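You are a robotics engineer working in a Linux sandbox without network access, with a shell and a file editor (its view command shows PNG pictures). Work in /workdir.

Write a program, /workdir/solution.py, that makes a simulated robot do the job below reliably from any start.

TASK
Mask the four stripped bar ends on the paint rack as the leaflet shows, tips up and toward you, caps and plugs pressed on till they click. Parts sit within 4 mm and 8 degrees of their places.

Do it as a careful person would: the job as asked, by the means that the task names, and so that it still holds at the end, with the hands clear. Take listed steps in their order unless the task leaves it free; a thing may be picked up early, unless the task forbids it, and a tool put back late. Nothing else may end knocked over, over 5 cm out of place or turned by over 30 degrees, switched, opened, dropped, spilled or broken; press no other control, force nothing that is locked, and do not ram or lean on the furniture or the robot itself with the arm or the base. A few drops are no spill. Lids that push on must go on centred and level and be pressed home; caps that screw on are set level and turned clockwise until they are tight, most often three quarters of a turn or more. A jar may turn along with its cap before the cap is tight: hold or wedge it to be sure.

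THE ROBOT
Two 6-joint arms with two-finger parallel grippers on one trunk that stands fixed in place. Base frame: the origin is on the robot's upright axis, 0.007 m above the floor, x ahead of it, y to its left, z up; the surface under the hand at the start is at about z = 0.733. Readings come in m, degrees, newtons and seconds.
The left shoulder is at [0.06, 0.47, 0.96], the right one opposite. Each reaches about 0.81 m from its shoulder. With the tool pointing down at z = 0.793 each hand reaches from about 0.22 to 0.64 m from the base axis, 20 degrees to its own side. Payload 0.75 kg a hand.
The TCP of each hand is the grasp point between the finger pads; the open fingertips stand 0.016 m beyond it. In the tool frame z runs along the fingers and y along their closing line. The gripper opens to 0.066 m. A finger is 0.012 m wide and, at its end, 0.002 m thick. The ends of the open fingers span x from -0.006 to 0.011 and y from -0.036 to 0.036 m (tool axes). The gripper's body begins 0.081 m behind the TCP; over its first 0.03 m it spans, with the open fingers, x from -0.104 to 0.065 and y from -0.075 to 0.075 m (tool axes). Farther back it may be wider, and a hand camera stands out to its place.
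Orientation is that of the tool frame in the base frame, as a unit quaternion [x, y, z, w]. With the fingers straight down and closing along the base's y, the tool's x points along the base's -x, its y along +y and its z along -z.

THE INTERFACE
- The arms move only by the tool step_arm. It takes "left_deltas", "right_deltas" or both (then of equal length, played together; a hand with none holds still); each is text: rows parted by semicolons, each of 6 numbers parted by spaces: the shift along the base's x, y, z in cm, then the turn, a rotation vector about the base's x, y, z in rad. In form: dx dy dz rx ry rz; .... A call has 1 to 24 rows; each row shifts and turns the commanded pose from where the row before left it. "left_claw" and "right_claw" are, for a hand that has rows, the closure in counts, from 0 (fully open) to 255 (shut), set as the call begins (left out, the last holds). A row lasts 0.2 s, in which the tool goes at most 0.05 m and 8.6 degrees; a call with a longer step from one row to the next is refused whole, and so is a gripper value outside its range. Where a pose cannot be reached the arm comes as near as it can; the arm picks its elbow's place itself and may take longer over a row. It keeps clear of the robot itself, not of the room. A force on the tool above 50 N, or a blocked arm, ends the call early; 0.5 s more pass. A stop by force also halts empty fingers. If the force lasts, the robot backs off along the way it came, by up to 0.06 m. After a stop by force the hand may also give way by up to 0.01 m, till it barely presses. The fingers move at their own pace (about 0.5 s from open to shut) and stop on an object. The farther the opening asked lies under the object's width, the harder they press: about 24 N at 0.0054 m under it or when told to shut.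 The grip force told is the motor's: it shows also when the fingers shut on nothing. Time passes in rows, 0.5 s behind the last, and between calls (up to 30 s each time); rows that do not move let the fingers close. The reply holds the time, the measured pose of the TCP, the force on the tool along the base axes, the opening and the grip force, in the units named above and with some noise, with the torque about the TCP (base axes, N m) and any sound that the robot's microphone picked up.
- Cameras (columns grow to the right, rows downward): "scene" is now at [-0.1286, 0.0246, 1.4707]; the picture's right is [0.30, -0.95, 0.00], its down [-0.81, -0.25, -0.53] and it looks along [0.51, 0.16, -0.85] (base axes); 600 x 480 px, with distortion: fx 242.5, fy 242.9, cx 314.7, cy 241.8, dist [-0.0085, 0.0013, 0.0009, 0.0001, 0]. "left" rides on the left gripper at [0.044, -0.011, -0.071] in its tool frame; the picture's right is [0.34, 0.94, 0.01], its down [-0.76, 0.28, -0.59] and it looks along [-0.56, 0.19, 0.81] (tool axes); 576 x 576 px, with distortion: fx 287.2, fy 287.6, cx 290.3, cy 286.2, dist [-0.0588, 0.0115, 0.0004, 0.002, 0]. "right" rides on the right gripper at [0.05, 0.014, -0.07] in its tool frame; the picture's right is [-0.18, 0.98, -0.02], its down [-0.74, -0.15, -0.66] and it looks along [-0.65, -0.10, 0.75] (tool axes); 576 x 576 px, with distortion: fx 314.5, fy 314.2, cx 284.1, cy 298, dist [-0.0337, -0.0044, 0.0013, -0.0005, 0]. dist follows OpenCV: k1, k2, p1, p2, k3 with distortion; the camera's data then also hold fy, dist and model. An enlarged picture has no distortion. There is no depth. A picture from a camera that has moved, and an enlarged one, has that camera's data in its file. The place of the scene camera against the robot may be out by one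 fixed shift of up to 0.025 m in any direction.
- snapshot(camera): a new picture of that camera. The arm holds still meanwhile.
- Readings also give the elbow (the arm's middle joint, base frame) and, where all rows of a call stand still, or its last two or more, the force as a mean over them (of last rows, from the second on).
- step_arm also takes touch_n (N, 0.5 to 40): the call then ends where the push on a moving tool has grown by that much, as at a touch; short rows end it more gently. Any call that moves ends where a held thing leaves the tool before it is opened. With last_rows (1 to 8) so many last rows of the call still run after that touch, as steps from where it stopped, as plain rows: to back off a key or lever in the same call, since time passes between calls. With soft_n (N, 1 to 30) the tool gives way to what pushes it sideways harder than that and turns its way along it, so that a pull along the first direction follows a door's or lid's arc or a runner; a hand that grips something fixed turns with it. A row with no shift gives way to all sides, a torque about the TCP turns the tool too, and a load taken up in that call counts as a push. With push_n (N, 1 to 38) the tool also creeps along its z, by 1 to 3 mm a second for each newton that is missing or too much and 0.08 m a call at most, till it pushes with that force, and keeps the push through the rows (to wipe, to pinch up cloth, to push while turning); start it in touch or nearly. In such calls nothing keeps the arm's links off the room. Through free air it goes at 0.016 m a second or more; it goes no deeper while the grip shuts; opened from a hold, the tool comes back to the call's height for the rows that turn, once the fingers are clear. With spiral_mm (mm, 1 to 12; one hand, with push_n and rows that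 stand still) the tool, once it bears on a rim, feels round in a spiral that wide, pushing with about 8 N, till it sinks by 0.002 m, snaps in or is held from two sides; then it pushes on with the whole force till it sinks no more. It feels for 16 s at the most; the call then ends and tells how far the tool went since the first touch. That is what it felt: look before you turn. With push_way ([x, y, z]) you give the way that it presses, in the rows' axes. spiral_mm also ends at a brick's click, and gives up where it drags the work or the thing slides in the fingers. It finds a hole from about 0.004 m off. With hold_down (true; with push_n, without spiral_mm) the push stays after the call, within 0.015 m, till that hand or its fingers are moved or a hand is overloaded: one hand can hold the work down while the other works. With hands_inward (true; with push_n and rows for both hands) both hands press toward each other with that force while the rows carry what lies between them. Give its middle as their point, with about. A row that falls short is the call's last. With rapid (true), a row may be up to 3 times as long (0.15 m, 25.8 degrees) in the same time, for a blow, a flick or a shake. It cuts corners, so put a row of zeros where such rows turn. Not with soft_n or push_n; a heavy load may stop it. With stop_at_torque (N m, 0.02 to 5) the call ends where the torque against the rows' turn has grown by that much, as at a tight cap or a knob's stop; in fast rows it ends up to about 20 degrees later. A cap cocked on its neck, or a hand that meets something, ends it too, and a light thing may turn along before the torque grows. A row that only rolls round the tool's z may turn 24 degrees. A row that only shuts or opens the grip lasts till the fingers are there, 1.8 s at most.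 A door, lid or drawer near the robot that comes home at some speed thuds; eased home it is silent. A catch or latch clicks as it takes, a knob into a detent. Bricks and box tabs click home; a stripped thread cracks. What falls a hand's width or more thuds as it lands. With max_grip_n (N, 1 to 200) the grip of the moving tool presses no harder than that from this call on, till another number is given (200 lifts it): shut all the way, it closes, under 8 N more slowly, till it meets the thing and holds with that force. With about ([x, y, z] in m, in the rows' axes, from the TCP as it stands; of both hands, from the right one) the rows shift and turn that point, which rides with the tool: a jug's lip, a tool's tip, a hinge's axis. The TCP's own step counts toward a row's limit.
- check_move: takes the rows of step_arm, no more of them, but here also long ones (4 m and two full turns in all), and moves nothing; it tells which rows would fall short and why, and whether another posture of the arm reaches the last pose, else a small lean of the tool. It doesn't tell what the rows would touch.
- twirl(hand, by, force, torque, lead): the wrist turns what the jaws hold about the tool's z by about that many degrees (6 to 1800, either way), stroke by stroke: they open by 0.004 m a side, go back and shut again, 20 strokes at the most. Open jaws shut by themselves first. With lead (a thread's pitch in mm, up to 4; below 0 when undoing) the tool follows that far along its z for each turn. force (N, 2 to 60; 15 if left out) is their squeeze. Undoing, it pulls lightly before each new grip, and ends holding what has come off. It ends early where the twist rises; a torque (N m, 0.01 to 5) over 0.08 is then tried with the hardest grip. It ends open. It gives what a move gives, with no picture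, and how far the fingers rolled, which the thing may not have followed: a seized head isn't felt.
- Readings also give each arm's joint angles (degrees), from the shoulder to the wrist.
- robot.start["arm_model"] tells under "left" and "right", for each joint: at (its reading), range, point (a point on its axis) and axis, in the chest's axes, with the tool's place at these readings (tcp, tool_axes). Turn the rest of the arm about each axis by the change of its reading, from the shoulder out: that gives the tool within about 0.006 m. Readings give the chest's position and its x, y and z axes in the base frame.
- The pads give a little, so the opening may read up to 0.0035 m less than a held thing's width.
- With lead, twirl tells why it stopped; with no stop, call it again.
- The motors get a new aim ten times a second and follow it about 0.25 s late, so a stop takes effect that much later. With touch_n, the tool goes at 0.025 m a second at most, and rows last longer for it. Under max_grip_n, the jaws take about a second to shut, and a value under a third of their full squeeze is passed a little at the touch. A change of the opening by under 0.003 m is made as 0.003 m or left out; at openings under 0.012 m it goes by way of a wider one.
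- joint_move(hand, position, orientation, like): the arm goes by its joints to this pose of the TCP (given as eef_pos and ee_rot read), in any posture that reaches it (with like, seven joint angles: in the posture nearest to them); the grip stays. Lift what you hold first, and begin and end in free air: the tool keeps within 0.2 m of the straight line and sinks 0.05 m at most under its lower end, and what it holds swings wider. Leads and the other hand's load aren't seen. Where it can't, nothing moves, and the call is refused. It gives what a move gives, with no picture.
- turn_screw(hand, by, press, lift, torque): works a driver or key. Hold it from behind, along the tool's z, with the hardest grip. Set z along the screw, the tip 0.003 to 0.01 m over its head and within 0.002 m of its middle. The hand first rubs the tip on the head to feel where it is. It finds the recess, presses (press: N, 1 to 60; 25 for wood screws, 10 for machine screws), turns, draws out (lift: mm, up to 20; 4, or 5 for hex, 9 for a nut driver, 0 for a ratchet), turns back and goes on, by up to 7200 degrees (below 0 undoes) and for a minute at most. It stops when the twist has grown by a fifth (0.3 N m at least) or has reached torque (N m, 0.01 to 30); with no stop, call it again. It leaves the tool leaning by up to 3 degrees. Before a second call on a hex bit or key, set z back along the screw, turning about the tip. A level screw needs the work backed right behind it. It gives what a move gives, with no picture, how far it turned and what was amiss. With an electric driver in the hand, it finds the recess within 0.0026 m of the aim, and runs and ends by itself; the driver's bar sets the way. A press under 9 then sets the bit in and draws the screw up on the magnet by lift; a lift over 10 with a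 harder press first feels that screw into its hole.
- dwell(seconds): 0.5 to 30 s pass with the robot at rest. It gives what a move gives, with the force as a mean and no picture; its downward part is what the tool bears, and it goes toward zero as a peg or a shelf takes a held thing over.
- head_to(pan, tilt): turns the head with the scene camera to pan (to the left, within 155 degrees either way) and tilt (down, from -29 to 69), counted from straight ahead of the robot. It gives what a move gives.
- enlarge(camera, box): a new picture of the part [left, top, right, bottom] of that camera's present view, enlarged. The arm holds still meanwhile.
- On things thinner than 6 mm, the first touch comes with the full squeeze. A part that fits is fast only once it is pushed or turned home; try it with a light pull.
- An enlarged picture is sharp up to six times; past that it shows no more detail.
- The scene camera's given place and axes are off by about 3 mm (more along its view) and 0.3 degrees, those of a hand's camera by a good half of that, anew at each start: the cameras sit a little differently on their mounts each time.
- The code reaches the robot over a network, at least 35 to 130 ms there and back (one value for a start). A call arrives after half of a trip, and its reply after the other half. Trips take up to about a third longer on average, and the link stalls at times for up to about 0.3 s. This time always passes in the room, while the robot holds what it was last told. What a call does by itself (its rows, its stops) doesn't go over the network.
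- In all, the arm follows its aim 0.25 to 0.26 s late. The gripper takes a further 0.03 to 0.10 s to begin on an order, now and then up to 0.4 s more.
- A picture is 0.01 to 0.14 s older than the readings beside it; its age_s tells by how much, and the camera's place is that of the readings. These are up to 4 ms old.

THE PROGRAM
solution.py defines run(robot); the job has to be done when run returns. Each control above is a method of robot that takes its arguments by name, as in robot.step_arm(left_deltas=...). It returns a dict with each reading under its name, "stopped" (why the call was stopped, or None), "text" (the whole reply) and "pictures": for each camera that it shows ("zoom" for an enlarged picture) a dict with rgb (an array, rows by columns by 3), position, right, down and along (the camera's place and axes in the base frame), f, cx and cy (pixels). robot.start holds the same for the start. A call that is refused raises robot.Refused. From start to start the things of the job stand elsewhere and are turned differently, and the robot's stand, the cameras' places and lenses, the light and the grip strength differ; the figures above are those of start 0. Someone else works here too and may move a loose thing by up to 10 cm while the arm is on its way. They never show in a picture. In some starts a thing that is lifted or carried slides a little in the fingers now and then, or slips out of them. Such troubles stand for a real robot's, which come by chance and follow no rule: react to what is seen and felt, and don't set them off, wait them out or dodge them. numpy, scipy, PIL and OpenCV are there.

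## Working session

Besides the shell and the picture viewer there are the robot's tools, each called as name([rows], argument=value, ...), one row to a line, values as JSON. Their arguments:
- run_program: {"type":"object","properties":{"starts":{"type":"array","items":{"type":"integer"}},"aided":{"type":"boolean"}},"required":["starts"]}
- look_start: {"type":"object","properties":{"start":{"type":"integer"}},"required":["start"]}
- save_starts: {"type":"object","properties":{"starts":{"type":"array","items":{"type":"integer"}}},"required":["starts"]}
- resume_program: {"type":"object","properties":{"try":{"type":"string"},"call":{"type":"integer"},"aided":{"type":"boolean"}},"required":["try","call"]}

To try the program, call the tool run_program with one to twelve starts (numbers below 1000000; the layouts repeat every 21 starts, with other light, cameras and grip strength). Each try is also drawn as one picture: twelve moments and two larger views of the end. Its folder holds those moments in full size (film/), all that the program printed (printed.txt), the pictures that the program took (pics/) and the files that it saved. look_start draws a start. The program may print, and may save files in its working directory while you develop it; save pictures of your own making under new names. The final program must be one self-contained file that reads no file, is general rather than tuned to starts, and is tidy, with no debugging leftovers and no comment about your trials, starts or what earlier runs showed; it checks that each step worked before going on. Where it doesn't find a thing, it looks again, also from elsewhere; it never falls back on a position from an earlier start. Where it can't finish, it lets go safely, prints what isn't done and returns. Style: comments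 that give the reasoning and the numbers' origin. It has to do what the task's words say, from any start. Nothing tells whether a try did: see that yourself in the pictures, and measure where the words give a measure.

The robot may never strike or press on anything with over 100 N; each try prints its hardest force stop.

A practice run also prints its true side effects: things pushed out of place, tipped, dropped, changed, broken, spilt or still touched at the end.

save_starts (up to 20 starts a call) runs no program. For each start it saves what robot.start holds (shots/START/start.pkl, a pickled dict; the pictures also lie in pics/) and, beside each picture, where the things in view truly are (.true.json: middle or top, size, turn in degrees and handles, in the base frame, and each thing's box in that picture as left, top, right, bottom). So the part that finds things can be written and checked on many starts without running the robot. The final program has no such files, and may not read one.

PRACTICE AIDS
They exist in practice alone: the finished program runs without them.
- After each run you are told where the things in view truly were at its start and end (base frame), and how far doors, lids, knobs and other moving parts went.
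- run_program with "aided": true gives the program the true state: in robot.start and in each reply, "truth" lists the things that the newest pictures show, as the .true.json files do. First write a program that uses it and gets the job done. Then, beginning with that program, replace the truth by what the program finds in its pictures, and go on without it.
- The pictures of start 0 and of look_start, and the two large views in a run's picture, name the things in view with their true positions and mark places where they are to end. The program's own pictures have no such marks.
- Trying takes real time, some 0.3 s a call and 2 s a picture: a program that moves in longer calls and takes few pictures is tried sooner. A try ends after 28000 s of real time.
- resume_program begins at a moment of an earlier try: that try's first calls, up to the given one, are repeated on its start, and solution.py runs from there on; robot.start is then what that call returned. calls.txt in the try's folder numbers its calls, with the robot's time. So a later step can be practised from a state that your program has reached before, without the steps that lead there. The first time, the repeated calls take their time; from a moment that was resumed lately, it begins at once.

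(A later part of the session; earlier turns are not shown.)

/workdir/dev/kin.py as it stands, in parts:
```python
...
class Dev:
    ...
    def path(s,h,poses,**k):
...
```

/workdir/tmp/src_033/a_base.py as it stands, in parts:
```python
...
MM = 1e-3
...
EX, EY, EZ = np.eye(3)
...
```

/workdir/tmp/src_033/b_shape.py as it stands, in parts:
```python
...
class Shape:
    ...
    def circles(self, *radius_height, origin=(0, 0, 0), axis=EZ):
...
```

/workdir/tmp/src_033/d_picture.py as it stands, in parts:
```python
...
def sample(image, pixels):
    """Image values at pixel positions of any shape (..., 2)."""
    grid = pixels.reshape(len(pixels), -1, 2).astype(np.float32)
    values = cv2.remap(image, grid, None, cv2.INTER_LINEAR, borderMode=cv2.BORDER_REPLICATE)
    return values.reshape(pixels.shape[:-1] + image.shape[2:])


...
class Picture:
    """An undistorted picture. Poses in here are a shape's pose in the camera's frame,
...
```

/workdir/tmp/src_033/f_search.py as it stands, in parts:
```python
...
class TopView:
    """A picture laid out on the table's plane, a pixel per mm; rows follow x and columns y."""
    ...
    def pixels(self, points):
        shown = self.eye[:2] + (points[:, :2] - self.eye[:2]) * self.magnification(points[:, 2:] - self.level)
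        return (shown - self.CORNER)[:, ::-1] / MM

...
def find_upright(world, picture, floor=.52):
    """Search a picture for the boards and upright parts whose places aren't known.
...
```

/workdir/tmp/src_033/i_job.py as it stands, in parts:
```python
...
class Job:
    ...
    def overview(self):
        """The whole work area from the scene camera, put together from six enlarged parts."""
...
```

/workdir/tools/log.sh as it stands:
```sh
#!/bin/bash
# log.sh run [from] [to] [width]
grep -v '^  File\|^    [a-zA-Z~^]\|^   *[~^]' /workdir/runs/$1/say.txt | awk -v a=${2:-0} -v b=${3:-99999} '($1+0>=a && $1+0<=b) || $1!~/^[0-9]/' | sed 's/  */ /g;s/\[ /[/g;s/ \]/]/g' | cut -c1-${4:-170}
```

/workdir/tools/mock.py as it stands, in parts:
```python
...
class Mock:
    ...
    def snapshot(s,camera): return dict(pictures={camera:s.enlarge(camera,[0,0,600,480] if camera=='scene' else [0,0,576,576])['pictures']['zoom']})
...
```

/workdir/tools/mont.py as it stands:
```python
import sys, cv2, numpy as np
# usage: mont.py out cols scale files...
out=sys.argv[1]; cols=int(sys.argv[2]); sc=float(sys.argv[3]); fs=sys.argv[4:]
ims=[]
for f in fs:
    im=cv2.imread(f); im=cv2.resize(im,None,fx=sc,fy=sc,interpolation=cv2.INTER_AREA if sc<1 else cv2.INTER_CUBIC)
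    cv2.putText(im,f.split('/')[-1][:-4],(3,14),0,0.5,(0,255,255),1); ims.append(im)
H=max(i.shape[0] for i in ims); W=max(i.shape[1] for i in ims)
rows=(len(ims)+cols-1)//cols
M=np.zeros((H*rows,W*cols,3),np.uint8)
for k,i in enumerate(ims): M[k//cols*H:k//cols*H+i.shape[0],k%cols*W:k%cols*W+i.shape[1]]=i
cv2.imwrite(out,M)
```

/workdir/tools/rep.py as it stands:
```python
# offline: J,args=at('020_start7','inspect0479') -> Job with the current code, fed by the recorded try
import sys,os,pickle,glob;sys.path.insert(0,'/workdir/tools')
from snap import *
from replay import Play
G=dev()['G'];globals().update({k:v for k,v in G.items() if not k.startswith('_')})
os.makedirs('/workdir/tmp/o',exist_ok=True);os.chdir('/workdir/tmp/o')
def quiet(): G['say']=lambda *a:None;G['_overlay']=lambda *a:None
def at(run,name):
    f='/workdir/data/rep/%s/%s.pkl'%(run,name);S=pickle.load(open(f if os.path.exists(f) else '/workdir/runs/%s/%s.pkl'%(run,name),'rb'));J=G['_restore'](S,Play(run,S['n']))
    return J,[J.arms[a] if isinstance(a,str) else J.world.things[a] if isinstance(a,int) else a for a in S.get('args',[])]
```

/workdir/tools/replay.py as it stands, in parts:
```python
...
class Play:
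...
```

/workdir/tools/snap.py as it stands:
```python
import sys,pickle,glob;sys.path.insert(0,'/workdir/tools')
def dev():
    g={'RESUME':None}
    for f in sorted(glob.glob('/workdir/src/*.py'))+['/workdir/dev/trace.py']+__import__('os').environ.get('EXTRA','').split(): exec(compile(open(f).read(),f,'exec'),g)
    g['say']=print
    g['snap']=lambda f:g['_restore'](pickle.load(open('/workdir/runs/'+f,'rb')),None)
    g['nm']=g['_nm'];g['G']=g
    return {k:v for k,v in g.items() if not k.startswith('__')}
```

```bash
cd /workdir && grep -E "!!|MISHAP|PLAN" runs/033_start242/say.txt | grep -B3 -A1 "out of reach" | cut -c1-260; echo; grep -E "!!|MISHAP|PLAN" runs/033_start243/say.txt | sed 's/  */ /g' | cut -c1-130 | tail -36
```

```text
 104  178.6    !! DROP spindle1 0.0 [ 0.516 -0.122  0.806]
 106  180.9    MISHAP injected drop
 113  186.3  PLAN (spindle3,carry(right 1.8 pitch -32 from [0.342 0.069 0.746] to [ 0.639 -0.178  0.763]),0) cpu 1.1
 118  202.9    !! None ["right hand out of reach, approached as far as the arm can: row 5 (row 5: the arm would meet the robot's body; short by 0.004 m and 0.0 degrees)"]
 118  202.9    MISHAP the right arm was out of reach
 118  202.9      !! TIGHT 4.8 clutter 0

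 95 150.5 PLAN (spindle0,carry(right 1.1 pitch 8 from [ 0.327 -0.325 0.74 ] to [ 0.567 -0.204 0.76 ]),0) cpu 1.4
 125 194.8 PLAN (spindle1,carry(right 2.2 pitch 72 from [ 0.379 -0.103 0.741] to [ 0.6 -0.01 0.76]),3) cpu 1.1
 135 215.5 !! DROP spindle1 0.34927436677226764 [ 0.476 -0.075 0.85 ]
 136 217.4 !! None ['heard: thud, thud']
 137 218.4 MISHAP injected drop
 146 234.6 PLAN (spindle1,carry(right 9.7 pitch 72 from [ 0.484 -0.123 0.753] to [ 0.6 -0.01 0.76]),3) cpu 9.7
 185 297.0 PLAN (collar1,carry(right 1.1 pitch 16 from [ 0.443 -0.011 0.741] to [ 0.568 -0.204 0.834]),0) cpu 18.9
 208 349.7 PLAN (collar2,carry(right 1.3 pitch 32 from [0.363 0.096 0.741] to [ 0.589 -0.075 0.835]),2) cpu 16.8
 230 398.7 PLAN (collar0,carry(right 1.6 pitch 24 from [0.415 0.054 0.741] to [ 0.578 -0.14 0.835]),1) cpu 13.4
 232 415.6 MISHAP the collar isn't where it was
 250 454.6 PLAN (collar0,carry(right 1.7 pitch 40 from [0.412 0.059 0.755] to [ 0.578 -0.14 0.835]),1) cpu 0.4
 253 464.6 MISHAP the collar isn't where it was
 260 469.9 PLAN (collar0,carry(right 2.0 pitch -40 from [0.402 0.053 0.761] to [ 0.578 -0.14 0.835]),1) cpu 0.5
 262 477.0 MISHAP the collar isn't where it was
 274 498.8 PLAN (collar3,carry(left 2.2 pitch 48 from [0.43 0.149 0.741] to [ 0.6 -0.01 0.835]),3) cpu 0.7
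 286 521.9 !! DROP collar3 0.42148470272912464 [ 0.499 -0.015 0.844]
 287 523.1 !! None ['heard: thud']
 288 524.2 MISHAP injected drop
 295 529.0 PLAN (collar3,carry(right 2.2 pitch 24 from [ 0.499 -0.024 0.741] to [ 0.579 -0.14 0.835]),1) cpu 5.3
 320 572.6 PLAN (collar0,carry(left 2.9 pitch -56 from [0.413 0.053 0.746] to [ 0.6 -0.01 0.835]),3) cpu 2.2
 329 595.6 MISHAP the fingers missed the collar
 336 600.8 PLAN (collar0,carry(right 3.3 pitch -56 from [0.417 0.052 0.741] to [ 0.6 -0.01 0.835]),3) cpu 2.9
 343 617.5 !! stopped in row 4 (right hand): the held thing left the tool; the commanded pose is now the measured one ['stopped in
 343 617.5 MISHAP the right arm was stopped in row 4 (right hand): the held thing left the tool; the commanded pose is now the mea
 353 630.2 PLAN (collar0,carry(left 3.1 pitch 48 from [0.408 0.05 0.758] to [ 0.6 -0.01 0.835]),3) cpu 0.9
 356 641.0 MISHAP the collar isn't where it was
 363 645.6 PLAN (collar0,carry(right 2.5 pitch 56 from [0.401 0.054 0.76 ] to [ 0.6 -0.01 0.835]),3) cpu 0.4
 366 654.8 MISHAP the collar isn't where it was
 376 667.8 PLAN (collar0,carry(right 3.3 pitch 40 from [0.411 0.05 0.756] to [ 0.6 -0.01 0.835]),3) cpu 0.7
 378 674.7 MISHAP the collar isn't where it was
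 386 681.8 PLAN (collar0,carry(left 3.3 pitch -48 from [0.402 0.054 0.76 ] to [ 0.6 -0.01 0.835]),3) cpu 0.4
 388 688.8 MISHAP the collar isn't where it was
 400 710.0 PLAN (collar0,carry(right 3.3 pitch -56 from [0.406 0.054 0.758] to [ 0.6 -0.01 0.835]),3) cpu 0.5
 403 721.0 MISHAP the collar isn't where it was
 421 758.9 PLAN (collar0,carry(right 3.5 pitch 56 from [0.412 0.059 0.755] to [ 0.6 -0.01 0.835]),3) cpu 0.3
 425 769.7 MISHAP the collar isn't where it was
```

```bash
cd /workdir && tools/log.sh 033_start243 230 262 230 | grep -v travel; ls runs/033_start243/o02[2-6]*.jpg | xargs -n1 basename | tr '\n' ' '
```

```text
 230 398.7 see right spindle1:80/0 spindle2:79/0 wob [-0.1 0.1 -0.2] [-0. 0. 0.1]
 230 398.7 sight collar2 q 0.83 #2/84 [0.2 0. 0.8] [-0.8 -0.2 138.8]
 230 398.7 inspect collar2 proud 1.3 home True owed 0 skew []
 230 398.7 PLAN (collar0,carry(right 1.6 pitch 24 from [0.415 0.054 0.741] to [0.578 -0.14 0.835]),1) cpu 13.4
 230 398.7 pick right collar0 carry(right 1.6 pitch 24 from [0.415 0.054 0.741] to [0.578 -0.14 0.835])
 232 415.6 see right collar3:74/6 MISS holder3 wob [0. -0.1 -0.2] [-0. 0. 0.]
 232 415.6 MISHAP the collar isn't where it was
 232 415.6 free_hands
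 232 415.6 take_stock
 232 415.6 overview
 239 421.1 see scene cap0:86/1 cap3:90/1 cap1:87/0 rack2:96/1 collar3:76/1 cap2:85/1 collar2:90/1 collar1:87/0 spindle1:84/0 bar1:74/1 plug1:82/5 spindle2:88/0 plug0:82/2 bar2:84/1 plug2:79/1 spindle0:85/1 plug3:75/1 bar0:80/2 bar
 239 421.1 sight collar0 None None
 239 421.1 sight collar0 None None
 239 421.1 sight collar0 None None
 239 421.1 sight collar0 q 0.56 #30/180 [-1.3 0.1 5.6] [5.9 -39.7 1.2]
 239 421.1 search_by_hand ..
 241 427.4 see right collar3:83/0 cap0:70/3 cap1:81/43 collar2:83/2 rack2:95/1 bar1:72/9 plug2:65/7 plug1:69/17 plug0:71/14 spindle2:78/2 spindle1:71/1 cap2:63/1 bar2:67/8 bar3:67/8 spindle3:72/5 collar1:80/1 spindle0:78/2 MISS ho
 241 427.4 sight collar0 None None
 241 427.4 sight collar0 None None
 241 427.4 sight collar0 None None
 241 427.4 sight collar0 None None
 244 437.1 see left bar1:65/5 cap2:70/0 collar3:81/1 wob [0.2 0.3 0.2] [0.1 -0.1 -0.]
 244 437.1 sight collar0 None None
 244 437.1 sight collar0 None None
 244 437.1 sight collar0 None None
 244 437.1 sight collar0 None None
 247 445.9 see right cap1:63/1 cap3:72/2 cap0:70/1 rack2:95/3 spindle0:81/1 collar2:76/1 spindle2:80/1 bar1:71/3 spindle1:70/1 collar1:79/2 bar3:62/2 spindle3:74/1 plug1:68/0 MISS holder3 wob [-0.3 0.1 0.1] [-0. -0. 0.]
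 247 445.9 sight collar0 None None
 247 445.9 sight collar0 None None
 250 454.6 see left collar3:70/9 cap2:54/7 bar0:70/2 bar2:76/1 cap0:71/1 holder3:35/9 wob [0.2 0.5 -0.2] [0.2 0. -0.]
 250 454.6 sight collar0 None None
 250 454.6 sight collar0 None None
 250 454.6 PLAN (collar0,carry(right 1.7 pitch 40 from [0.412 0.059 0.755] to [0.578 -0.14 0.835]),1) cpu 0.4
 250 454.6 pick right collar0 carry(right 1.7 pitch 40 from [0.412 0.059 0.755] to [0.578 -0.14 0.835])
 253 464.6 see right bar2:88/1 MISS collar0 wob [0.1 -0.1 0.] [-0. -0. -0.]
 253 464.6 MISHAP the collar isn't where it was
 253 464.6 free_hands
 253 464.6 take_stock
 253 464.6 overview
 260 469.9 see scene cap3:89/1 cap1:87/1 rack2:96/1 cap0:86/1 collar3:77/1 cap2:86/1 collar2:89/1 collar1:88/0 plug1:80/4 spindle1:85/0 bar1:75/2 plug0:82/3 spindle2:87/0 bar2:85/1 plug2:78/2 plug3:74/0 bar0:80/2 spindle3:80/0 spi
 260 469.9 sight collar0 None None
 260 469.9 sight collar0 None None
 260 469.9 sight collar0 None None
 260 469.9 sight collar0 q 0.61 #61/180 [-0.3 -4.5 -7.3] [5.9 -36.3 12.6]
 260 469.9 search_by_hand ..
 260 469.9 PLAN (collar0,carry(right 2.0 pitch -40 from [0.402 0.053 0.761] to [0.578 -0.14 0.835]),1) cpu 0.5
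 260 469.9 pick right collar0 carry(right 2.0 pitch -40 from [0.402 0.053 0.761] to [0.578 -0.14 0.835])
 262 477.0 see right MISS collar0 wob [0. -0. 0.] [-0. -0. -0.]
 262 477.0 MISHAP the collar isn't where it was
 262 477.0 free_hands
 262 477.0 take_stock
 262 477.0 overview
o0220.jpg o0225.jpg o0230.jpg o0232.jpg o0239.jpg o0241.jpg o0244.jpg o0247.jpg o0250.jpg o0253.jpg o0260.jpg o0262.jpg o0269.jpg 
```

```bash
cd /workdir && R=runs/033_start243; python - <<'E'
import cv2
im=cv2.imread('runs/033_start243/o0260.jpg');print(im.shape);h,w=im.shape[:2];cv2.imwrite('tmp/c260.jpg',cv2.resize(im[h//2-140:h//2+148,w//2-250:w//2+38],(576,576),interpolation=cv2.INTER_CUBIC))
E
python tools/mont.py tmp/v.png 3 .8 $R/o0232.jpg $R/o0241.jpg $R/o0250.jpg $R/o0253.jpg tmp/c260.jpg $R/o0262.jpg
```

```text
(613, 1703, 3)
```

View /workdir/tmp/v.png

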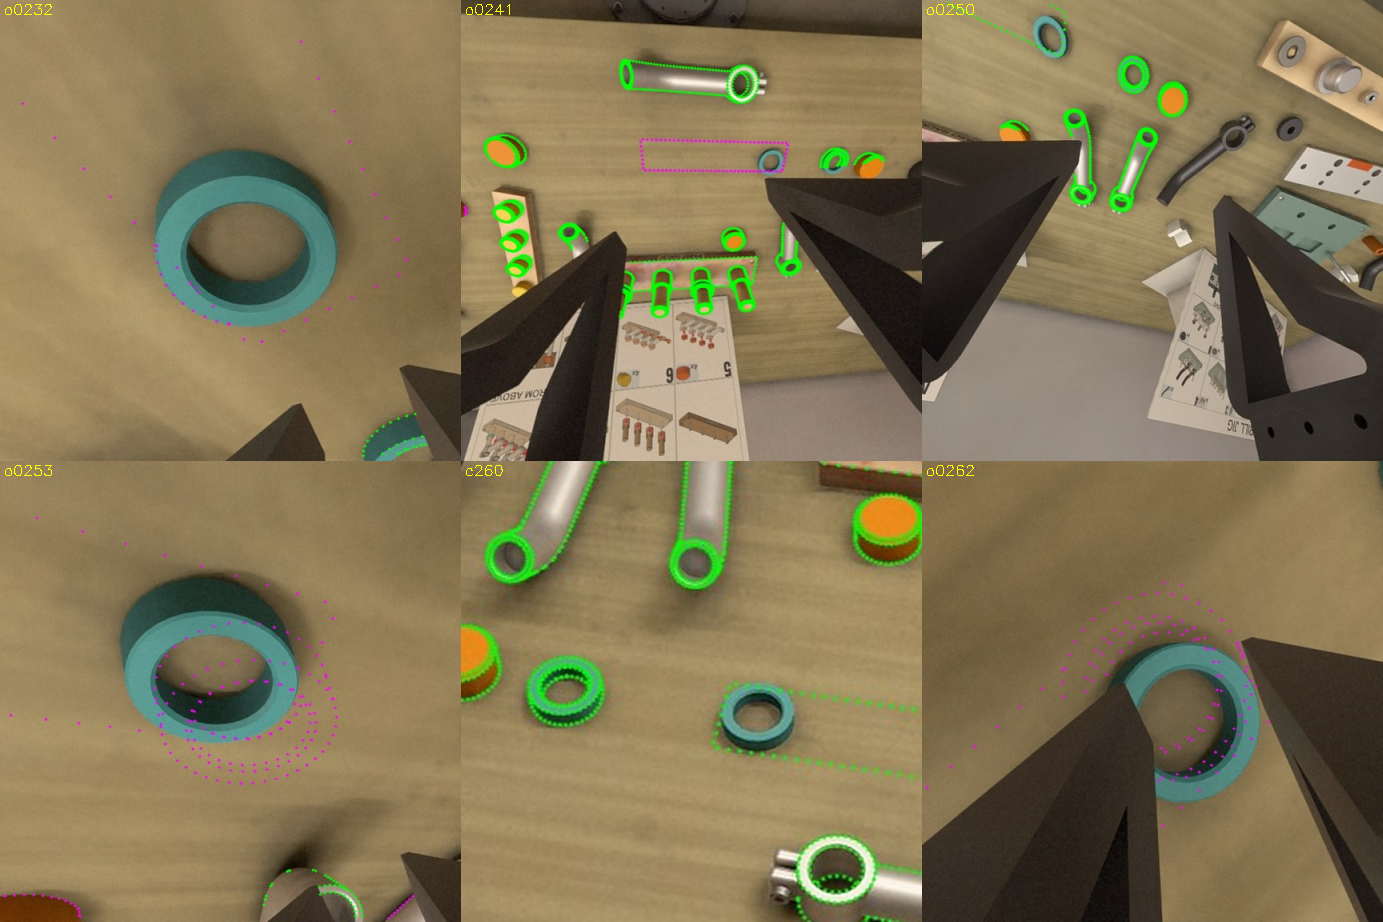

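```bash
cd /workdir && export OMP_NUM_THREADS=1; cat > tools/holder.py <<'E'
import sys,time;sys.path.insert(0,'/workdir/tools')
from rep import *
quiet();ad=G['adopt'];Q=[]
def adopt(W,p,t,s,*a,**k): ad(W,p,t,s,*a,**k);Q.append((t.kind,s.quality,t.known))
G['adopt']=adopt
def first(run):
    R=Play(run);J=Job(R);J.park=lambda *a:None;R.n=next(i for i,l in enumerate(R.L) if l[0]=='snapshot');Q.clear()
    J.wide=Picture('scene',R.snapshot()['pictures']['scene']);p=J.overview();find_upright(J.world,p);return J,p,R
if __name__=='__main__':
  for run in sys.argv[1:]:
    J,p,R=first(run);W=J.world;print(run,' '.join('%s:%.0f'%(k,100*q) for k,q,_ in Q));V=TopView(W,p)
    for c in V.circles('plug')[:16]:
        px=V.pixels((c+EZ*25.5*MM*W.scale)[None]);col=sample(V.rgb,px);print(c.round(3),cv2.cvtColor(np.float32(col).reshape(1,1,3)/255,cv2.COLOR_RGB2HSV).ravel().round(2))
    print('table',cv2.cvtColor(np.float32(np.median(V.rgb[150:400,400:900].reshape(-1,3),0)).reshape(1,1,3)/255,cv2.COLOR_RGB2HSV).ravel())
E
timeout 300 python -u tools/holder.py 033_start243; tools/log.sh 033_start243 0 50 200 | grep -v travel | tail -22 | cut -c1-150; cat tmp/replay033.txt | grep ^033
```

```text
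033_start243 cap:89 cap:87 cap:87 cap:86 collar:78 collar:77 collar:76 collar:75 spindle:88 spindle:81 spindle:81 spindle:80 bar:86 bar:81 bar:81 bar:76 rack:82 holder:42
[0.335 0.013 0.744] [35.    0.5   0.19]
[0.422 0.051 0.744] [38.67  0.46  0.38]
[ 0.53  -0.17   0.744] [35.89  0.5   0.88]
[0.437 0.143 0.744] [37.83  0.46  0.39]
[ 0.379 -0.35   0.744] [34.68  0.48  0.88]
[0.627 0.15  0.744] [31.87  0.46  0.27]
[ 0.45  -0.013  0.744] [41.33  0.47  0.38]
[0.372 0.093 0.744] [39.13  0.48  0.37]
[ 0.528 -0.353  0.744] [44.06  0.78  0.96]
[ 0.573 -0.372  0.744] [43.92  0.8   0.96]
[0.491 0.289 0.744] [25.71  0.58  0.05]
[ 0.437 -0.314  0.744] [44.28  0.76  0.96]
[ 0.483 -0.333  0.744] [43.98  0.78  0.96]
[ 0.436 -0.113  0.744] [33.91  0.54  0.84]
[ 0.579 -0.143  0.744] [34.96  0.53  0.84]
[0.426 0.459 0.744] [13.33  0.3   0.12]
table [39.40296     0.49264696  0.53333336]
 37 66.5 sight plug3 None None
 37 66.5 sight plug3 q 0.75 #0/32 [552.7 -367.8 741.9] [-0.3 -0.5 0.]
 37 66.5 sight plug3 q 0.41 #27/32 [568.2 -526.4 753.] [36.5 90. -33.2]
 37 66.5 search_by_hand ..
 37 66.5 known 22 off [0.2 -0.39 -0.05 -0.08 0.35 -3.96 -0.05 0.05 -0.14 0.7 -0.49 -1.03] sd [0.09 0.18 0.23 0.08 0.18 0.25 0.09 0.17 0.25 0.08 0.2 0.
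 37 66.5 PLAN (spindle2,carry(right 1.5 pitch 32 from [0.466 -0.157 0.741] to [0.59 -0.075 0.76]),2) cpu 1.2
 37 66.5 pick right spindle2 carry(right 1.5 pitch 32 from [0.466 -0.157 0.741] to [0.59 -0.075 0.76])
 39 75.0 see right cap0:90/1 collar1:81/1 bar2:74/10 rack2:87/3 spindle3:73/4 spindle2:74/2 wob [0.4 -0.1 0.1] [0. 0. 0.]
 40 77.7 line [0.4658 -0.1589 0.8015] [-0. -0.9 -0.4] [-0. 0.1 0.3] F [2.5 2. 5.] w 33.1/0.0
 44 82.5 settle 4 [-0.9 -0.6 -0.3] [-0.5 0.3 -0.1] q [30. 33. 101. 46. 29. -80.]
 45 83.7 grip 14.8 F [-8. -4.1 3.1] w 21.6/32.9
 46 86.0 line [0.466 -0.1598 0.8454] [-0.3 1.4 -0.7] [0.1 -0.1 0.5] F [-1.8 -0.3 -8.8] w 21.6/32.6
 47 86.0 see right collar1:78/1 spindle3:74/1 spindle1:76/2 collar2:81/4 rack2:86/1 MISS holder3 wob [0.3 0.1 0.3] [0. -0. -0.1] | spindle3 moved [-0.
 47 86.0 sight spindle2 q 0.68 #34/69 [-0.2 -0.5 0.3] [-0.3 0. 0.]
 47 86.0 held spindle2 [28.4 -0.4 52.8] [0.2 0. -0.1] w 21.6
 47 86.0 mount right spindle2 carry(right 1.5 pitch 32 from [0.466 -0.157 0.741] to [0.59 -0.075 0.76]) 2
 47 86.0 !! FAULTS {'spindle': (3, 0.34927436677226764), 'collar': (2, 0.42148470272912464), 'bar': (2, 0.10172540400879578), 'cap': (2, 0.0), 'plug':
 49 90.9 see right cap0:74/3 bar2:59/2 rack2:83/0 bar0:72/6 wob [0.2 0. 0.2] [0.1 -0. 0.]
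 49 90.9 sight spindle2 q 0.71 #34/69 [0.1 0. -0.1] [0. 0. -0.]
 49 90.9 held spindle2 [28.4 -0.3 53.] [0.2 0. -0.1] w 21.6
 50 93.0 line [0.5862 -0.0769 0.8544] [-0. 0.1 -1.1] [-0.1 0.1 0.1] F [1.8 3. 3.4] w 21.6/32.3
 50 93.0 settle 0 [-0. 0.1 -1.1] [-0.1 0.1 0.1] q [36. 49. 58. 2. 42. -4.]
033_start242 589
033_start243 427
033_start240 614
```

```bash
cd /workdir && grep -E "!!|MISHAP|PLAN|press|remount|reseat|square" runs/033_start240/say.txt | grep -v TIGHT | sed 's/  */ /g' | cut -c1-125 | tail -52
```

```text
 33 78.8 PLAN (spindle2,carry(right 1.7 pitch 40 from [ 0.505 -0.098 0.74 ] to [ 0.572 -0.023 0.758]),1) cpu 2.7
 41 96.1 !! FAULTS {'spindle': (2, 0.0), 'collar': (2, 0.3579703955773651), 'bar': (2, 0.0), 'cap': (1, 0.2449701709704763), 
 58 118.9 PLAN (spindle1,carry(right 1.2 pitch 24 from [ 0.367 -0.012 0.74 ] to [ 0.562 -0.083 0.758]),0) cpu 2.8
 85 159.4 PLAN (spindle0,carry(left 1.5 pitch 32 from [0.432 0.129 0.74 ] to [0.592 0.098 0.758]),3) cpu 2.8
 95 183.8 !! DROP spindle0 0.0 [0.429 0.137 0.796]
 97 186.7 MISHAP injected drop
 104 191.0 PLAN (cap2,carry(left 12.1 pitch 48 from [0.634 0.043 0.741] to [ 0.34 -0.08 0.741]),None) cpu 4.2
 118 222.3 !! stopped in row 6 (left hand): the held thing left the tool; the commanded pose is now the measured one ['stoppe
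 118 222.3 MISHAP the left arm was stopped in row 6 (left hand): the held thing left the tool; the commanded pose is now the 
 126 229.1 PLAN (spindle3,carry(left 1.6 pitch -32 from [0.424 0.292 0.741] to [0.591 0.098 0.759]),3) cpu 4.5
 155 281.0 PLAN (spindle0,carry(left 2.3 pitch 72 from [0.399 0.182 0.758] to [0.581 0.038 0.759]),2) cpu 3.2
 188 332.5 PLAN (collar0,carry(right 1.3 pitch 24 from [ 0.278 -0.01 0.741] to [ 0.562 -0.082 0.828]),0) cpu 2.7
 212 373.2 press collar0
 224 390.0 press collar0
 231 399.0 PLAN (collar3,carry(left 1.4 pitch 32 from [0.519 0.075 0.741] to [0.591 0.098 0.829]),3) cpu 2.3
 254 441.6 press collar3
 266 457.8 PLAN (collar1,carry(left 1.6 pitch 40 from [0.703 0.248 0.741] to [0.581 0.038 0.828]),2) cpu 2.2
 275 475.6 !! DROP collar1 0.3579703955773651 [0.65 0.132 0.838]
 277 477.9 MISHAP injected drop
 284 483.2 PLAN (collar2,carry(right 1.6 pitch 40 from [0.455 0.041 0.741] to [ 0.571 -0.022 0.828]),1) cpu 15.9
 306 537.0 PLAN (collar1,carry(left 7.4 pitch 36 from [0.653 0.131 0.741] to [0.581 0.038 0.828]),2) cpu 15.2
 354 620.6 PLAN (bar2,carry(right 2.2 pitch -32 from [ 0.556 -0.224 0.741] to [ 0.571 -0.022 0.796]),1) cpu 3.1
 386 676.0 PLAN (bar0,carry(left 1.2 pitch 16 from [0.6 0.257 0.741] to [0.591 0.098 0.796]),3) cpu 2.8
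 417 730.8 PLAN (bar3,carry(right 1.2 pitch 16 from [ 0.534 -0.16 0.741] to [ 0.562 -0.082 0.796]),0) cpu 2.8
 425 753.5 !! DROP bar3 0.0 [ 0.534 -0.165 0.8 ]
 427 756.0 MISHAP injected drop
 434 760.5 PLAN (bar1,carry(left 1.5 pitch -24 from [0.33 0.225 0.741] to [0.581 0.038 0.796]),2) cpu 2.8
 472 830.5 reseat bar1
 488 860.1 !! stopped in row 1 (left hand): the held thing left the tool; the commanded pose is now the measured one ['stoppe
 488 860.1 MISHAP the left arm was stopped in row 1 (left hand): the held thing left the tool; the commanded pose is now the 
 489 861.7 !! stopped in row 5 (left hand): the force on the tool passed its limit at 50 N (the readings are from after the s
 489 861.7 MISHAP the left arm was stopped in row 5 (left hand): the force on the tool passed its limit at 50 N (the readings
 497 868.7 square bar0
 508 890.6 reseat bar1
 523 915.2 MISHAP the bar doesn't show on its seat
 541 961.2 PLAN (collar1,carry(right 8.8 pitch 48 from [ 0.466 -0.339 0.754] to [0.58 0.039 0.829]),2) cpu 28.2
 543 995.8 MISHAP the collar isn't where it was
 558 1024.1 PLAN (collar1,carry(right 3.3 pitch 8 from [ 0.524 -0.348 0.746] to [0.33 0.02 0.74]),None) cpu 7.4
 561 1041.1 MISHAP the collar isn't where it was
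 575 1067.5 PLAN (collar1,carry(right 3.5 pitch 24 from [ 0.524 -0.349 0.746] to [0.35 0.06 0.74]),None) cpu 7.6
 578 1085.0 MISHAP the collar isn't where it was
 593 1114.9 PLAN (collar1,carry(right 3.5 pitch -8 from [ 0.523 -0.347 0.746] to [ 0.32 -0.02 0.74]),None) cpu 7.4
 596 1132.2 MISHAP the collar isn't where it was
 610 1158.9 PLAN (collar1,carry(right 4.3 pitch 8 from [ 0.524 -0.349 0.746] to [0.33 0.02 0.74]),None) cpu 7.6
 613 1176.2 MISHAP the collar isn't where it was
```

```bash
cd /workdir && tools/log.sh 033_start240 107 119 150 | grep -v " see "; tools/log.sh 033_start240 438 523 170 | grep -v " see \|sight .* None"
```

```text
 108 208.0 line [0.6329 0.0451 0.7694] [0. 1.5 2.5] [-0.2 -0.3 0.1] F [-10.9 5.7 5.6] w 38.2/0.0
 116 218.0 settle 8 [0.7 0.5 2.2] [-0.6 -0.1 0.] q [-31. 69. 43. -44. 32. 60.]
 117 220.0 grip 29.2 F [2.1 -1. 6.6] w 30.5/4.0
 118 222.3 !! stopped in row 6 (left hand): the held thing left the tool; the commanded pose is now the measured one ['stopped in row 6 (left hand): t
 118 222.3 MISHAP the left arm was stopped in row 6 (left hand): the held thing left the tool; the commanded pose is now the measured one
 118 222.3 free_hands
 118 222.3 take_stock
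 118 222.3 overview
 438 777.7 settle 1 [-0.5 0.5 -0.6] [0. -0.3 -0.3] q [-58. 40. 94. 22. 65. 18.]
 439 779.5 grip 13.7 F [-4. 5. 3.2] w 20.6/19.6
 440 781.9 line [0.322 0.1693 0.805] [1.1 -0.7 -0.2] [-0.2 -0.4 0.2] F [6.2 -8.2 -7.6] w 20.6/19.7
 441 781.9 sight bar1 q 0.67 #33/69 [-0.4 -0.2 -1.3] [-1.1 -0.8 -0.]
 441 781.9 held bar1 [43.2 -2. 41.1] [0.8 0.8 0.] w 20.6
 441 781.9 mount left bar1 carry(left 1.5 pitch -24 from [0.33 0.225 0.741] to [0.581 0.038 0.796]) 2
 443 789.4 travel left [0.526 0.048 0.868] [0. 2.1 -2.7] [0.5 0.2 0.2] q [-44. 46. 58. 9. 52. 140.] cpu 0.2
 444 789.4 sight bar1 q 0.69 #33/69 [-0.5 0.1 -1.2] [-0.8 -1.4 -0.4]
 444 789.4 held bar1 [43.1 -2.1 41.3] [0.8 0.6 -0.] w 20.6
 445 792.0 line [0.5262 0.0483 0.8574] [-2. -2.1 -0.2] [-0. 0.2 -0.3] F [4.4 -4. 4.7] w 20.6/19.9
 446 793.2 settle 1 [-1. -1.3 -0.2] [-0.1 0.2 -0.1] q [-44. 47. 60. 8. 50. 140.]
 447 793.2 sight bar1 q 0.70 #33/69 [-0.6 0.2 -0.9] [-0.7 -1.3 -0.5]
 447 793.2 held bar1 [43.2 -2.1 41.4] [1. 0.6 0.1] w 20.6
 454 802.9 settle 7 [-1. 0.1 -1.] [0.3 0.3 0.1] q [-44. 47. 60. 9. 49. 139.]
 459 810.0 slide 35.1/1.9 31.4/0.5* 28.3/0.7* 25.3/0.8* 20.3/2.2*
 460 810.0 sight bar1 q 0.70 #35/69 [-0. 0.1 0.6] [0.8 0.7 0.1]
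 460 810.0 held bar1 [43.4 -2. 41.] [0.7 1.1 -0.] w 20.6
 468 824.9 slide 17.7/1.0 15.5/1.2 14.1/1.3 12.4/2.4* 11.5/2.3* 10.1/2.7* 8.9/2.0* 7.9/2.1*
 470 827.9 grip 31.7 F [6. -4.3 1.2] w 31.6/0.1
 471 830.5 line [0.5249 0.0482 0.8752] [0.8 -1.6 4.5] [-0.9 -0.4 0.3] F [5. -4.9 -5.7] w 31.6/0.1
 472 830.5 sight bar1 q 0.69 #43/95 [0.2 0.5 12.6] [0.9 1.5 0.]
 472 830.5 inspect bar1 proud 12.9 home False owed 0 skew [0.4]
 472 830.5 reseat bar1
 474 838.7 travel left [0.532 0.054 0.874] [-0.6 0.3 -2.9] [0.6 0.1 -0.2] q [-42. 49. 51. 4. 60. -36.] cpu 0.1
 475 838.7 sight bar1 q 0.42 #8/18 [0.1 0.2 0.6] [-0.3 0.4 -1.]
 476 841.9 line [0.5312 0.0483 0.8305] [0.9 1.1 2.7] [-0.3 -0.2 0.3] F [5.4 -3.9 5.1] w 31.6/0.1
 478 844.4 settle 2 [-0.6 -0. -0.2] [0.2 0.1 -0.] q [-43. 53. 53. 4. 55. -36.]
 479 845.7 grip 18.7 F [-10.4 10.2 0.7] w 21.0/9.4
 480 847.3 line [0.5316 0.0479 0.8308] [0.3 -0. -1.] [-0. -0.1 0.] F [-20.6 19. -0.8] w 21.0/9.0
 487 859.1 slide 11.7/1.6 10.7/1.3* 10.4/1.0* 8.6/0.4* 8.0/0.5* 3.7/1.1* -7.6/4.3*
 488 860.1 !! stopped in row 1 (left hand): the held thing left the tool; the commanded pose is now the measured one ['stopped in row 1 (left hand): the held thing left t
 488 860.1 MISHAP the left arm was stopped in row 1 (left hand): the held thing left the tool; the commanded pose is now the measured one
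 488 860.1 free_hands
 488 860.1 take_stock
 488 860.1 overview
 488 860.1 !! TIGHT 0.2 clutter 0
 489 861.7 !! stopped in row 5 (left hand): the force on the tool passed its limit at 50 N (the readings are from after the stop); the commanded pose is now the measured 
 489 861.7 MISHAP the left arm was stopped in row 5 (left hand): the force on the tool passed its limit at 50 N (the readings are from after the stop); the commanded pose
 489 861.7 free_hands
 490 863.4 grip 31.7 F [4.2 -3.5 0.2] w 31.5/0.0
 490 863.4 take_stock
 490 863.4 overview
 490 863.4 !! TIGHT 0.8 clutter 0
 491 868.7 travel left [0.3 0.45 1.051] [6.6 7.4 -6.3] [0.5 -0.5 1.4] q [-3. -21. 115. 1. 86. -5.] cpu 0.1
 497 868.7 sight bar2 q 0.80 #12/26 [1. 0.6 0.1] [0.1 -0.9 -0.1]
 497 868.7 sight bar0 q 0.70 #7/26 [0.4 -0.2 0.] [0.5 -0. -13.4]
 497 868.7 sight bar1 q 0.46 #2/26 [3.8 -2.4 -6.6] [8.2 -2.3 -23.9]
 497 868.7 sight bar1 q 0.52 #72/146 [3.4 2.8 -5.6] [4.9 -0.7 -1.]
 497 868.7 search_by_hand ..
 497 868.7 square bar0
 498 876.1 travel left [0.548 0.123 0.862] [-0. -0.5 -2.9] [0.7 0.5 0.1] q [-34. 49. 53. -5. 67. -11.] cpu 0.0
 499 876.1 sight bar0 q 0.45 #8/18 [-0.3 0.9 0.] [4.4 -0. -0.3]
 500 878.1 line [0.5477 0.1233 0.8528] [1.1 0.8 0.8] [-0.5 -0.2 0.1] F [23.7 -15.2 -1.9] w 31.5/0.1
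 501 880.6 line [0.546 0.119 0.8182] [-1. -0.5 -1.6] [-0. -0. -0.1] F [6.8 -3.2 4.5] w 31.5/0.1
 502 881.8 settle 1 [0.4 -1. 0.1] [0.1 -0.1 -0.2] q [-33. 51. 57. -10. 60. -7.]
 503 883.6 grip 22.2 F [2. -2. 3.] w 21.6/0.0
 504 885.6 line [0.5426 0.1086 0.8175] [0.9 1. 0.1] [0.3 -0.3 -0.3] F [21.4 -15. -4.5] w 21.7/0.5
 505 886.9 settle 1 [-0.3 0.1 0.2] [-0. 0.2 0.2] q [-35. 50. 58. -7. 58. -24.]
 506 888.2 grip 31.7 F [9.1 -6.5 -4.1] w 31.6/0.1
 507 890.6 line [0.5436 0.1138 0.8626] [1.4 -1.5 -0.5] [-0. -0. -0.2] F [-4.4 2. -7.8] w 31.6/0.0
 508 890.6 sight bar0 q 0.60 #9/18 [-0.4 -0.4 -0.1] [-3.7 0.5 0.2]
 508 890.6 reseat bar1
 509 893.3 travel left [0.542 0.075 0.868] [-0.9 0.7 0.1] [-0.1 0.3 0.3] q [-37. 46. 58. -8. 54. -1.] cpu 0.0
 510 893.3 sight bar1 q 0.36 #11/18 [0.9 -1.3 -4.3] [-3.2 2.3 5.2]
 511 895.7 line [0.5364 0.0708 0.8553] [0.1 -0.2 -0.1] [-0.2 -0.1 -0.4] F [20.1 -15.5 -2.9] w 31.6/0.0
 512 898.2 line [0.5337 0.0669 0.8206] [0.2 0.7 -1.6] [0.5 -0.1 0.] F [0.9 0.3 3.8] w 31.6/0.0
 513 899.4 settle 1 [0.2 -0.2 -0.5] [0. 0.1 0.3] q [-40. 48. 65. -1. 43. -12.]
 514 900.9 grip 18.7 F [-17.8 14.3 1.6] w 21.1/9.4
 515 902.8 line [0.5338 0.0633 0.824] [-0. -0.6 -1.3] [-0.1 -0.1 0.] F [-17.3 16.8 0.2] w 21.0/9.2
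 519 909.4 slide 6.6/1.2 3.9/0.4* 3.4/0.5* -0.4/1.5*
 521 912.8 grip 31.7 F [0.2 0.3 0.3] w 31.1/0.2
 522 915.2 line [0.538 0.0693 0.8585] [-1.2 -1.8 1.5] [-0.6 0.3 0.1] F [-3.4 2.2 -7.8] w 31.1/0.1
 523 915.2 MISHAP the bar doesn't show on its seat
 523 915.2 free_hands
 523 915.2 take_stock
 523 915.2 overview
```

```bash
cd /workdir && R=runs/033_start240; tools/log.sh 033_start240 322 354 150 | grep -v " see \|sight .* None\|travel" | tail -16; ls $R/o03[2-5]*.jpg $R/o04[67]*.jpg $R/o05[01]*.jpg| xargs -n1 basename | tr '\n' ' '; python tools/mont.py tmp/v.png 3 .8 $R/o0460.jpg $R/o0472.jpg $R/o0475.jpg $R/o0510.jpg $R/o0523.jpg $(ls $R/o034*.jpg | tail -1)
```

```text
 328 592.0 sight collar1 q 0.73 #58/69 [0. 0. -0.] [-0.1 0.2 0.1]
 328 592.0 held collar1 [12.4 13.2 21.2] [0.7 -0.6 -0.4] w 4.0
 332 597.5 settle 4 [-0.1 0.4 0.4] [0.1 -0.1 -0.2] q [-40. 51. 55. -4. 39. 8.]
 333 598.7 slide 38.6/2.5
 334 598.7 sight collar1 q 0.77 #9/69 [1.1 0.4 0.5] [3.2 -7.5 0.1]
 334 598.7 held collar1 [11.3 13.5 21.7] [-0.7 -6.4 -0.2] w 4.1
 343 610.5 settle 9 [0.2 -0.5 0.6] [-0.5 -0. -0.3] q [-40. 56. 44. -5. 51. 8.]
 344 611.8 grip 16.0 F [-4.5 3.5 -4.1] w 15.9/0.1
 345 613.8 line [0.571 0.0283 0.873] [-0.1 1.3 -2.9] [0.4 -0.2 -0.2] F [-1.3 1.5 -8.2] w 15.9/0.1
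 346 613.8 sight collar1 q 0.84 #1/83 [0.2 -0.3 0.9] [1.5 0.4 -144.1]
 346 613.8 inspect collar1 proud 1.1 home True owed 0 skew []
 346 613.8 take_stock
 346 613.8 overview
 354 620.6 search_by_hand ..
 354 620.6 PLAN (bar2,carry(right 2.2 pitch -32 from [0.556 -0.224 0.741] to [0.571 -0.022 0.796]),1) cpu 3.1
 354 620.6 pick right bar2 carry(right 2.2 pitch -32 from [0.556 -0.224 0.741] to [0.571 -0.022 0.796])
o0322.jpg o0324.jpg o0328.jpg o0334.jpg o0346.jpg o0354.jpg o0357.jpg o0460.jpg o0472.jpg o0475.jpg o0508.jpg o0510.jpg 
```

View /workdir/tmp/v.png

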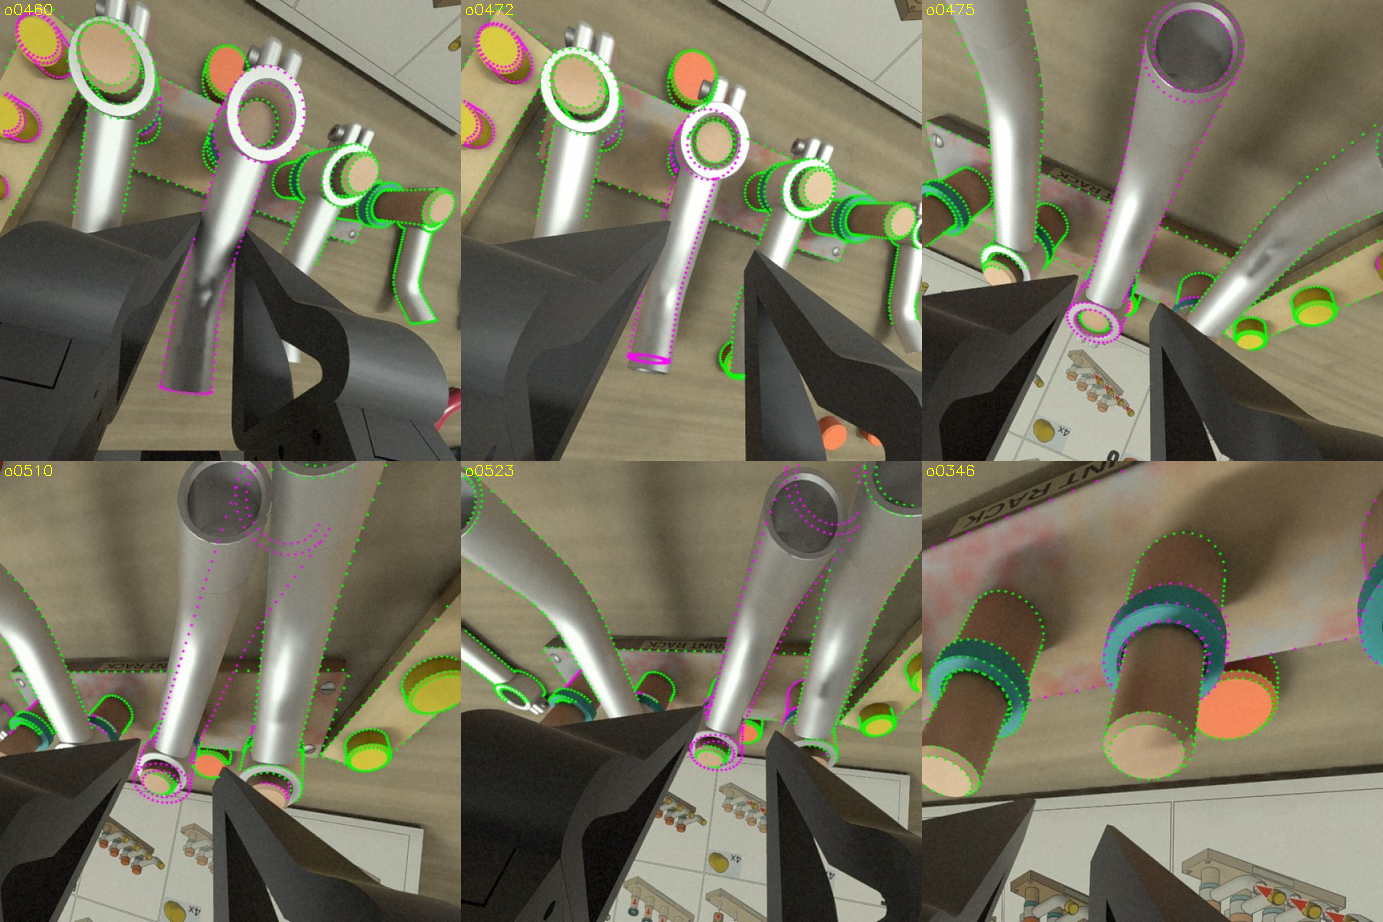

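```bash
cd /workdir && for r in 241 247; do echo == $r; grep -E "!! [^FN]|MISHAP [^i]|PLAN \((cap|plug)|remount|reseat|square|put_away" runs/033_start$r/say.txt | grep -v TIGHT | sed 's/  */ /g' | cut -c1-118 | head -34; done
```

```text
== 241
 133 234.1 !! DROP spindle2 0.0 [0.396 0.251 0.79 ]
 254 412.4 !! DROP collar3 0.3000033014671588 [ 0.456 -0.016 0.786]
 308 493.9 MISHAP the collar doesn't show on its seat
 322 500.5 PLAN (cap1,carry(right 3.6 pitch 24 from [ 0.48 -0.046 0.743] to [0.35 0.1 0.744]),None) cpu 1.2
 363 578.9 !! DROP bar0 0.0 [0.39 0.269 0.788]
 401 659.5 MISHAP the bar doesn't show on its seat
 437 780.4 MISHAP a collar is nowhere to be seen
 473 851.4 MISHAP the collar isn't where it was
 529 941.5 !! stopped in row 4 (left hand): the force on the tool passed its limit at 50 N (the readings are from afte
 529 941.5 MISHAP the left arm was stopped in row 4 (left hand): the force on the tool passed its limit at 50 N (the r
 542 974.1 square bar0
 662 1171.4 PLAN (cap0,carry(right 2.1 pitch 48 from [ 0.339 -0.177 0.742] to [0.608 0.002 0.82 ]),2) cpu 0.8
 702 1235.2 PLAN (cap1,carry(right 1.3 pitch 32 from [0.352 0.102 0.742] to [ 0.61 -0.117 0.82 ]),0) cpu 0.9
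 713 1260.0 !! DROP cap1 0.0 [0.345 0.103 0.8 ]
 723 1268.2 PLAN (cap1,carry(right 2.1 pitch 48 from [0.303 0.094 0.742] to [ 0.609 -0.058 0.82 ]),1) cpu 0.9
 801 1377.7 MISHAP the cap doesn't go on
 801 1377.7 put_away right cap1
 815 1402.4 PLAN (cap2,carry(left 1.9 pitch 40 from [0.499 0.266 0.742] to [0.605 0.062 0.821]),3) cpu 1.2
 850 1453.3 PLAN (cap3,carry(right 2.3 pitch -40 from [ 0.34 -0.28 0.743] to [ 0.61 -0.117 0.82 ]),0) cpu 0.4
 903 1534.9 PLAN (cap1,carry(right 2.3 pitch -48 from [ 0.383 -0.178 0.757] to [ 0.609 -0.058 0.82 ]),1) cpu 0.2
 979 1645.4 MISHAP the cap doesn't go on
 979 1645.4 put_away right cap1
 983 1656.0 MISHAP the right arm doesn't get there
 983 1656.0 put_away right cap1
 997 1675.1 PLAN (cap1,carry(right 3.1 pitch -48 from [ 0.398 -0.22 0.758] to [ 0.608 -0.057 0.821]),1) cpu 0.4
1074 1787.5 MISHAP the cap doesn't go on
1074 1787.5 put_away right cap1
1089 1814.8 PLAN (cap1,carry(right 3.4 pitch 48 from [ 0.4 -0.218 0.759] to [ 0.608 -0.057 0.821]),1) cpu 0.4
1162 1925.3 MISHAP the cap doesn't go on
1162 1925.3 put_away right cap1
1177 1947.2 PLAN (cap1,carry(right 3.3 pitch 32 from [ 0.396 -0.222 0.743] to [ 0.608 -0.057 0.821]),1) cpu 0.4
1256 2056.9 MISHAP the cap doesn't go on
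1256 2056.9 put_away right cap1
1270 2074.0 PLAN (cap1,carry(right 4.2 pitch 48 from [0.383 0.13 0.743] to [ 0.607 -0.058 0.822]),1) cpu 0.5
== 247
 41 93.5 !! DROP spindle2 0.15068345515630427 [ 0.592 -0.196 0.837]
 243 446.8 !! DROP collar3 0.0 [0.369 0.314 0.806]
 304 526.6 PLAN (cap3,carry(left 2.9 pitch 8 from [0.441 0.03 0.747] to [0.32 0.2 0.747]),None) cpu 1.5
 314 547.1 !! DROP cap3 0.0 [0.437 0.022 0.804]
 323 554.5 PLAN (cap0,carry(left 2.9 pitch 24 from [0.469 0.225 0.747] to [ 0.35 -0.1 0.747]),None) cpu 1.6
 442 749.9 !! DROP bar1 0.4060869208057788 [0.419 0.08 0.869]
 468 818.0 MISHAP the right arm was out of reach
 509 874.1 PLAN (cap3,carry(left 1.2 pitch 24 from [ 0.417 -0.016 0.748] to [0.564 0.09 0.826]),1) cpu 0.3
 578 972.7 MISHAP the cap doesn't go on
 578 972.7 put_away left cap3
 591 988.9 PLAN (cap0,carry(left 1.7 pitch 40 from [ 0.349 -0.1 0.747] to [0.563 0.09 0.827]),1) cpu 0.4
 633 1047.9 PLAN (cap3,carry(left 1.8 pitch 40 from [0.56 0.357 0.747] to [0.571 0.031 0.826]),0) cpu 0.4
 702 1145.4 MISHAP the cap doesn't go on
 702 1145.4 put_away left cap3
 715 1162.8 PLAN (cap2,carry(left 1.8 pitch -8 from [0.242 0.353 0.747] to [0.551 0.209 0.826]),3) cpu 0.6
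 757 1223.7 PLAN (cap3,carry(right 2.0 pitch 48 from [ 0.36 -0.127 0.747] to [0.571 0.031 0.826]),0) cpu 0.3
 835 1337.1 MISHAP the cap doesn't go on
 835 1337.1 put_away right cap3
 851 1361.0 PLAN (cap1,carry(left 2.1 pitch -8 from [0.264 0.303 0.747] to [0.557 0.149 0.826]),2) cpu 0.3
 891 1420.8 PLAN (cap3,carry(right 3.0 pitch 48 from [ 0.381 -0.171 0.747] to [0.571 0.031 0.826]),0) cpu 0.2
 973 1539.2 MISHAP the cap doesn't go on
 973 1539.2 put_away right cap3
 989 1561.6 PLAN (cap3,carry(right 3.1 pitch -40 from [ 0.379 -0.171 0.747] to [0.571 0.03 0.827]),0) cpu 0.2
1066 1670.1 MISHAP the cap doesn't go on
1066 1670.1 put_away right cap3
1081 1696.5 PLAN (cap3,carry(right 2.5 pitch -56 from [ 0.359 -0.093 0.765] to [0.571 0.031 0.827]),0) cpu 0.3
1154 1805.2 MISHAP the cap doesn't go on
1154 1805.2 put_away right cap3
1171 1831.2 PLAN (cap3,carry(left 2.2 pitch -48 from [0.335 0.106 0.763] to [0.572 0.031 0.826]),0) cpu 0.3
1255 1950.3 MISHAP the cap doesn't go on
1255 1950.3 put_away left cap3
1270 1978.1 PLAN (cap3,carry(left 3.3 pitch -48 from [0.569 0.36 0.765] to [0.571 0.031 0.826]),0) cpu 0.7
1350 2091.4 MISHAP the cap doesn't go on
1350 2091.4 put_away left cap3
```

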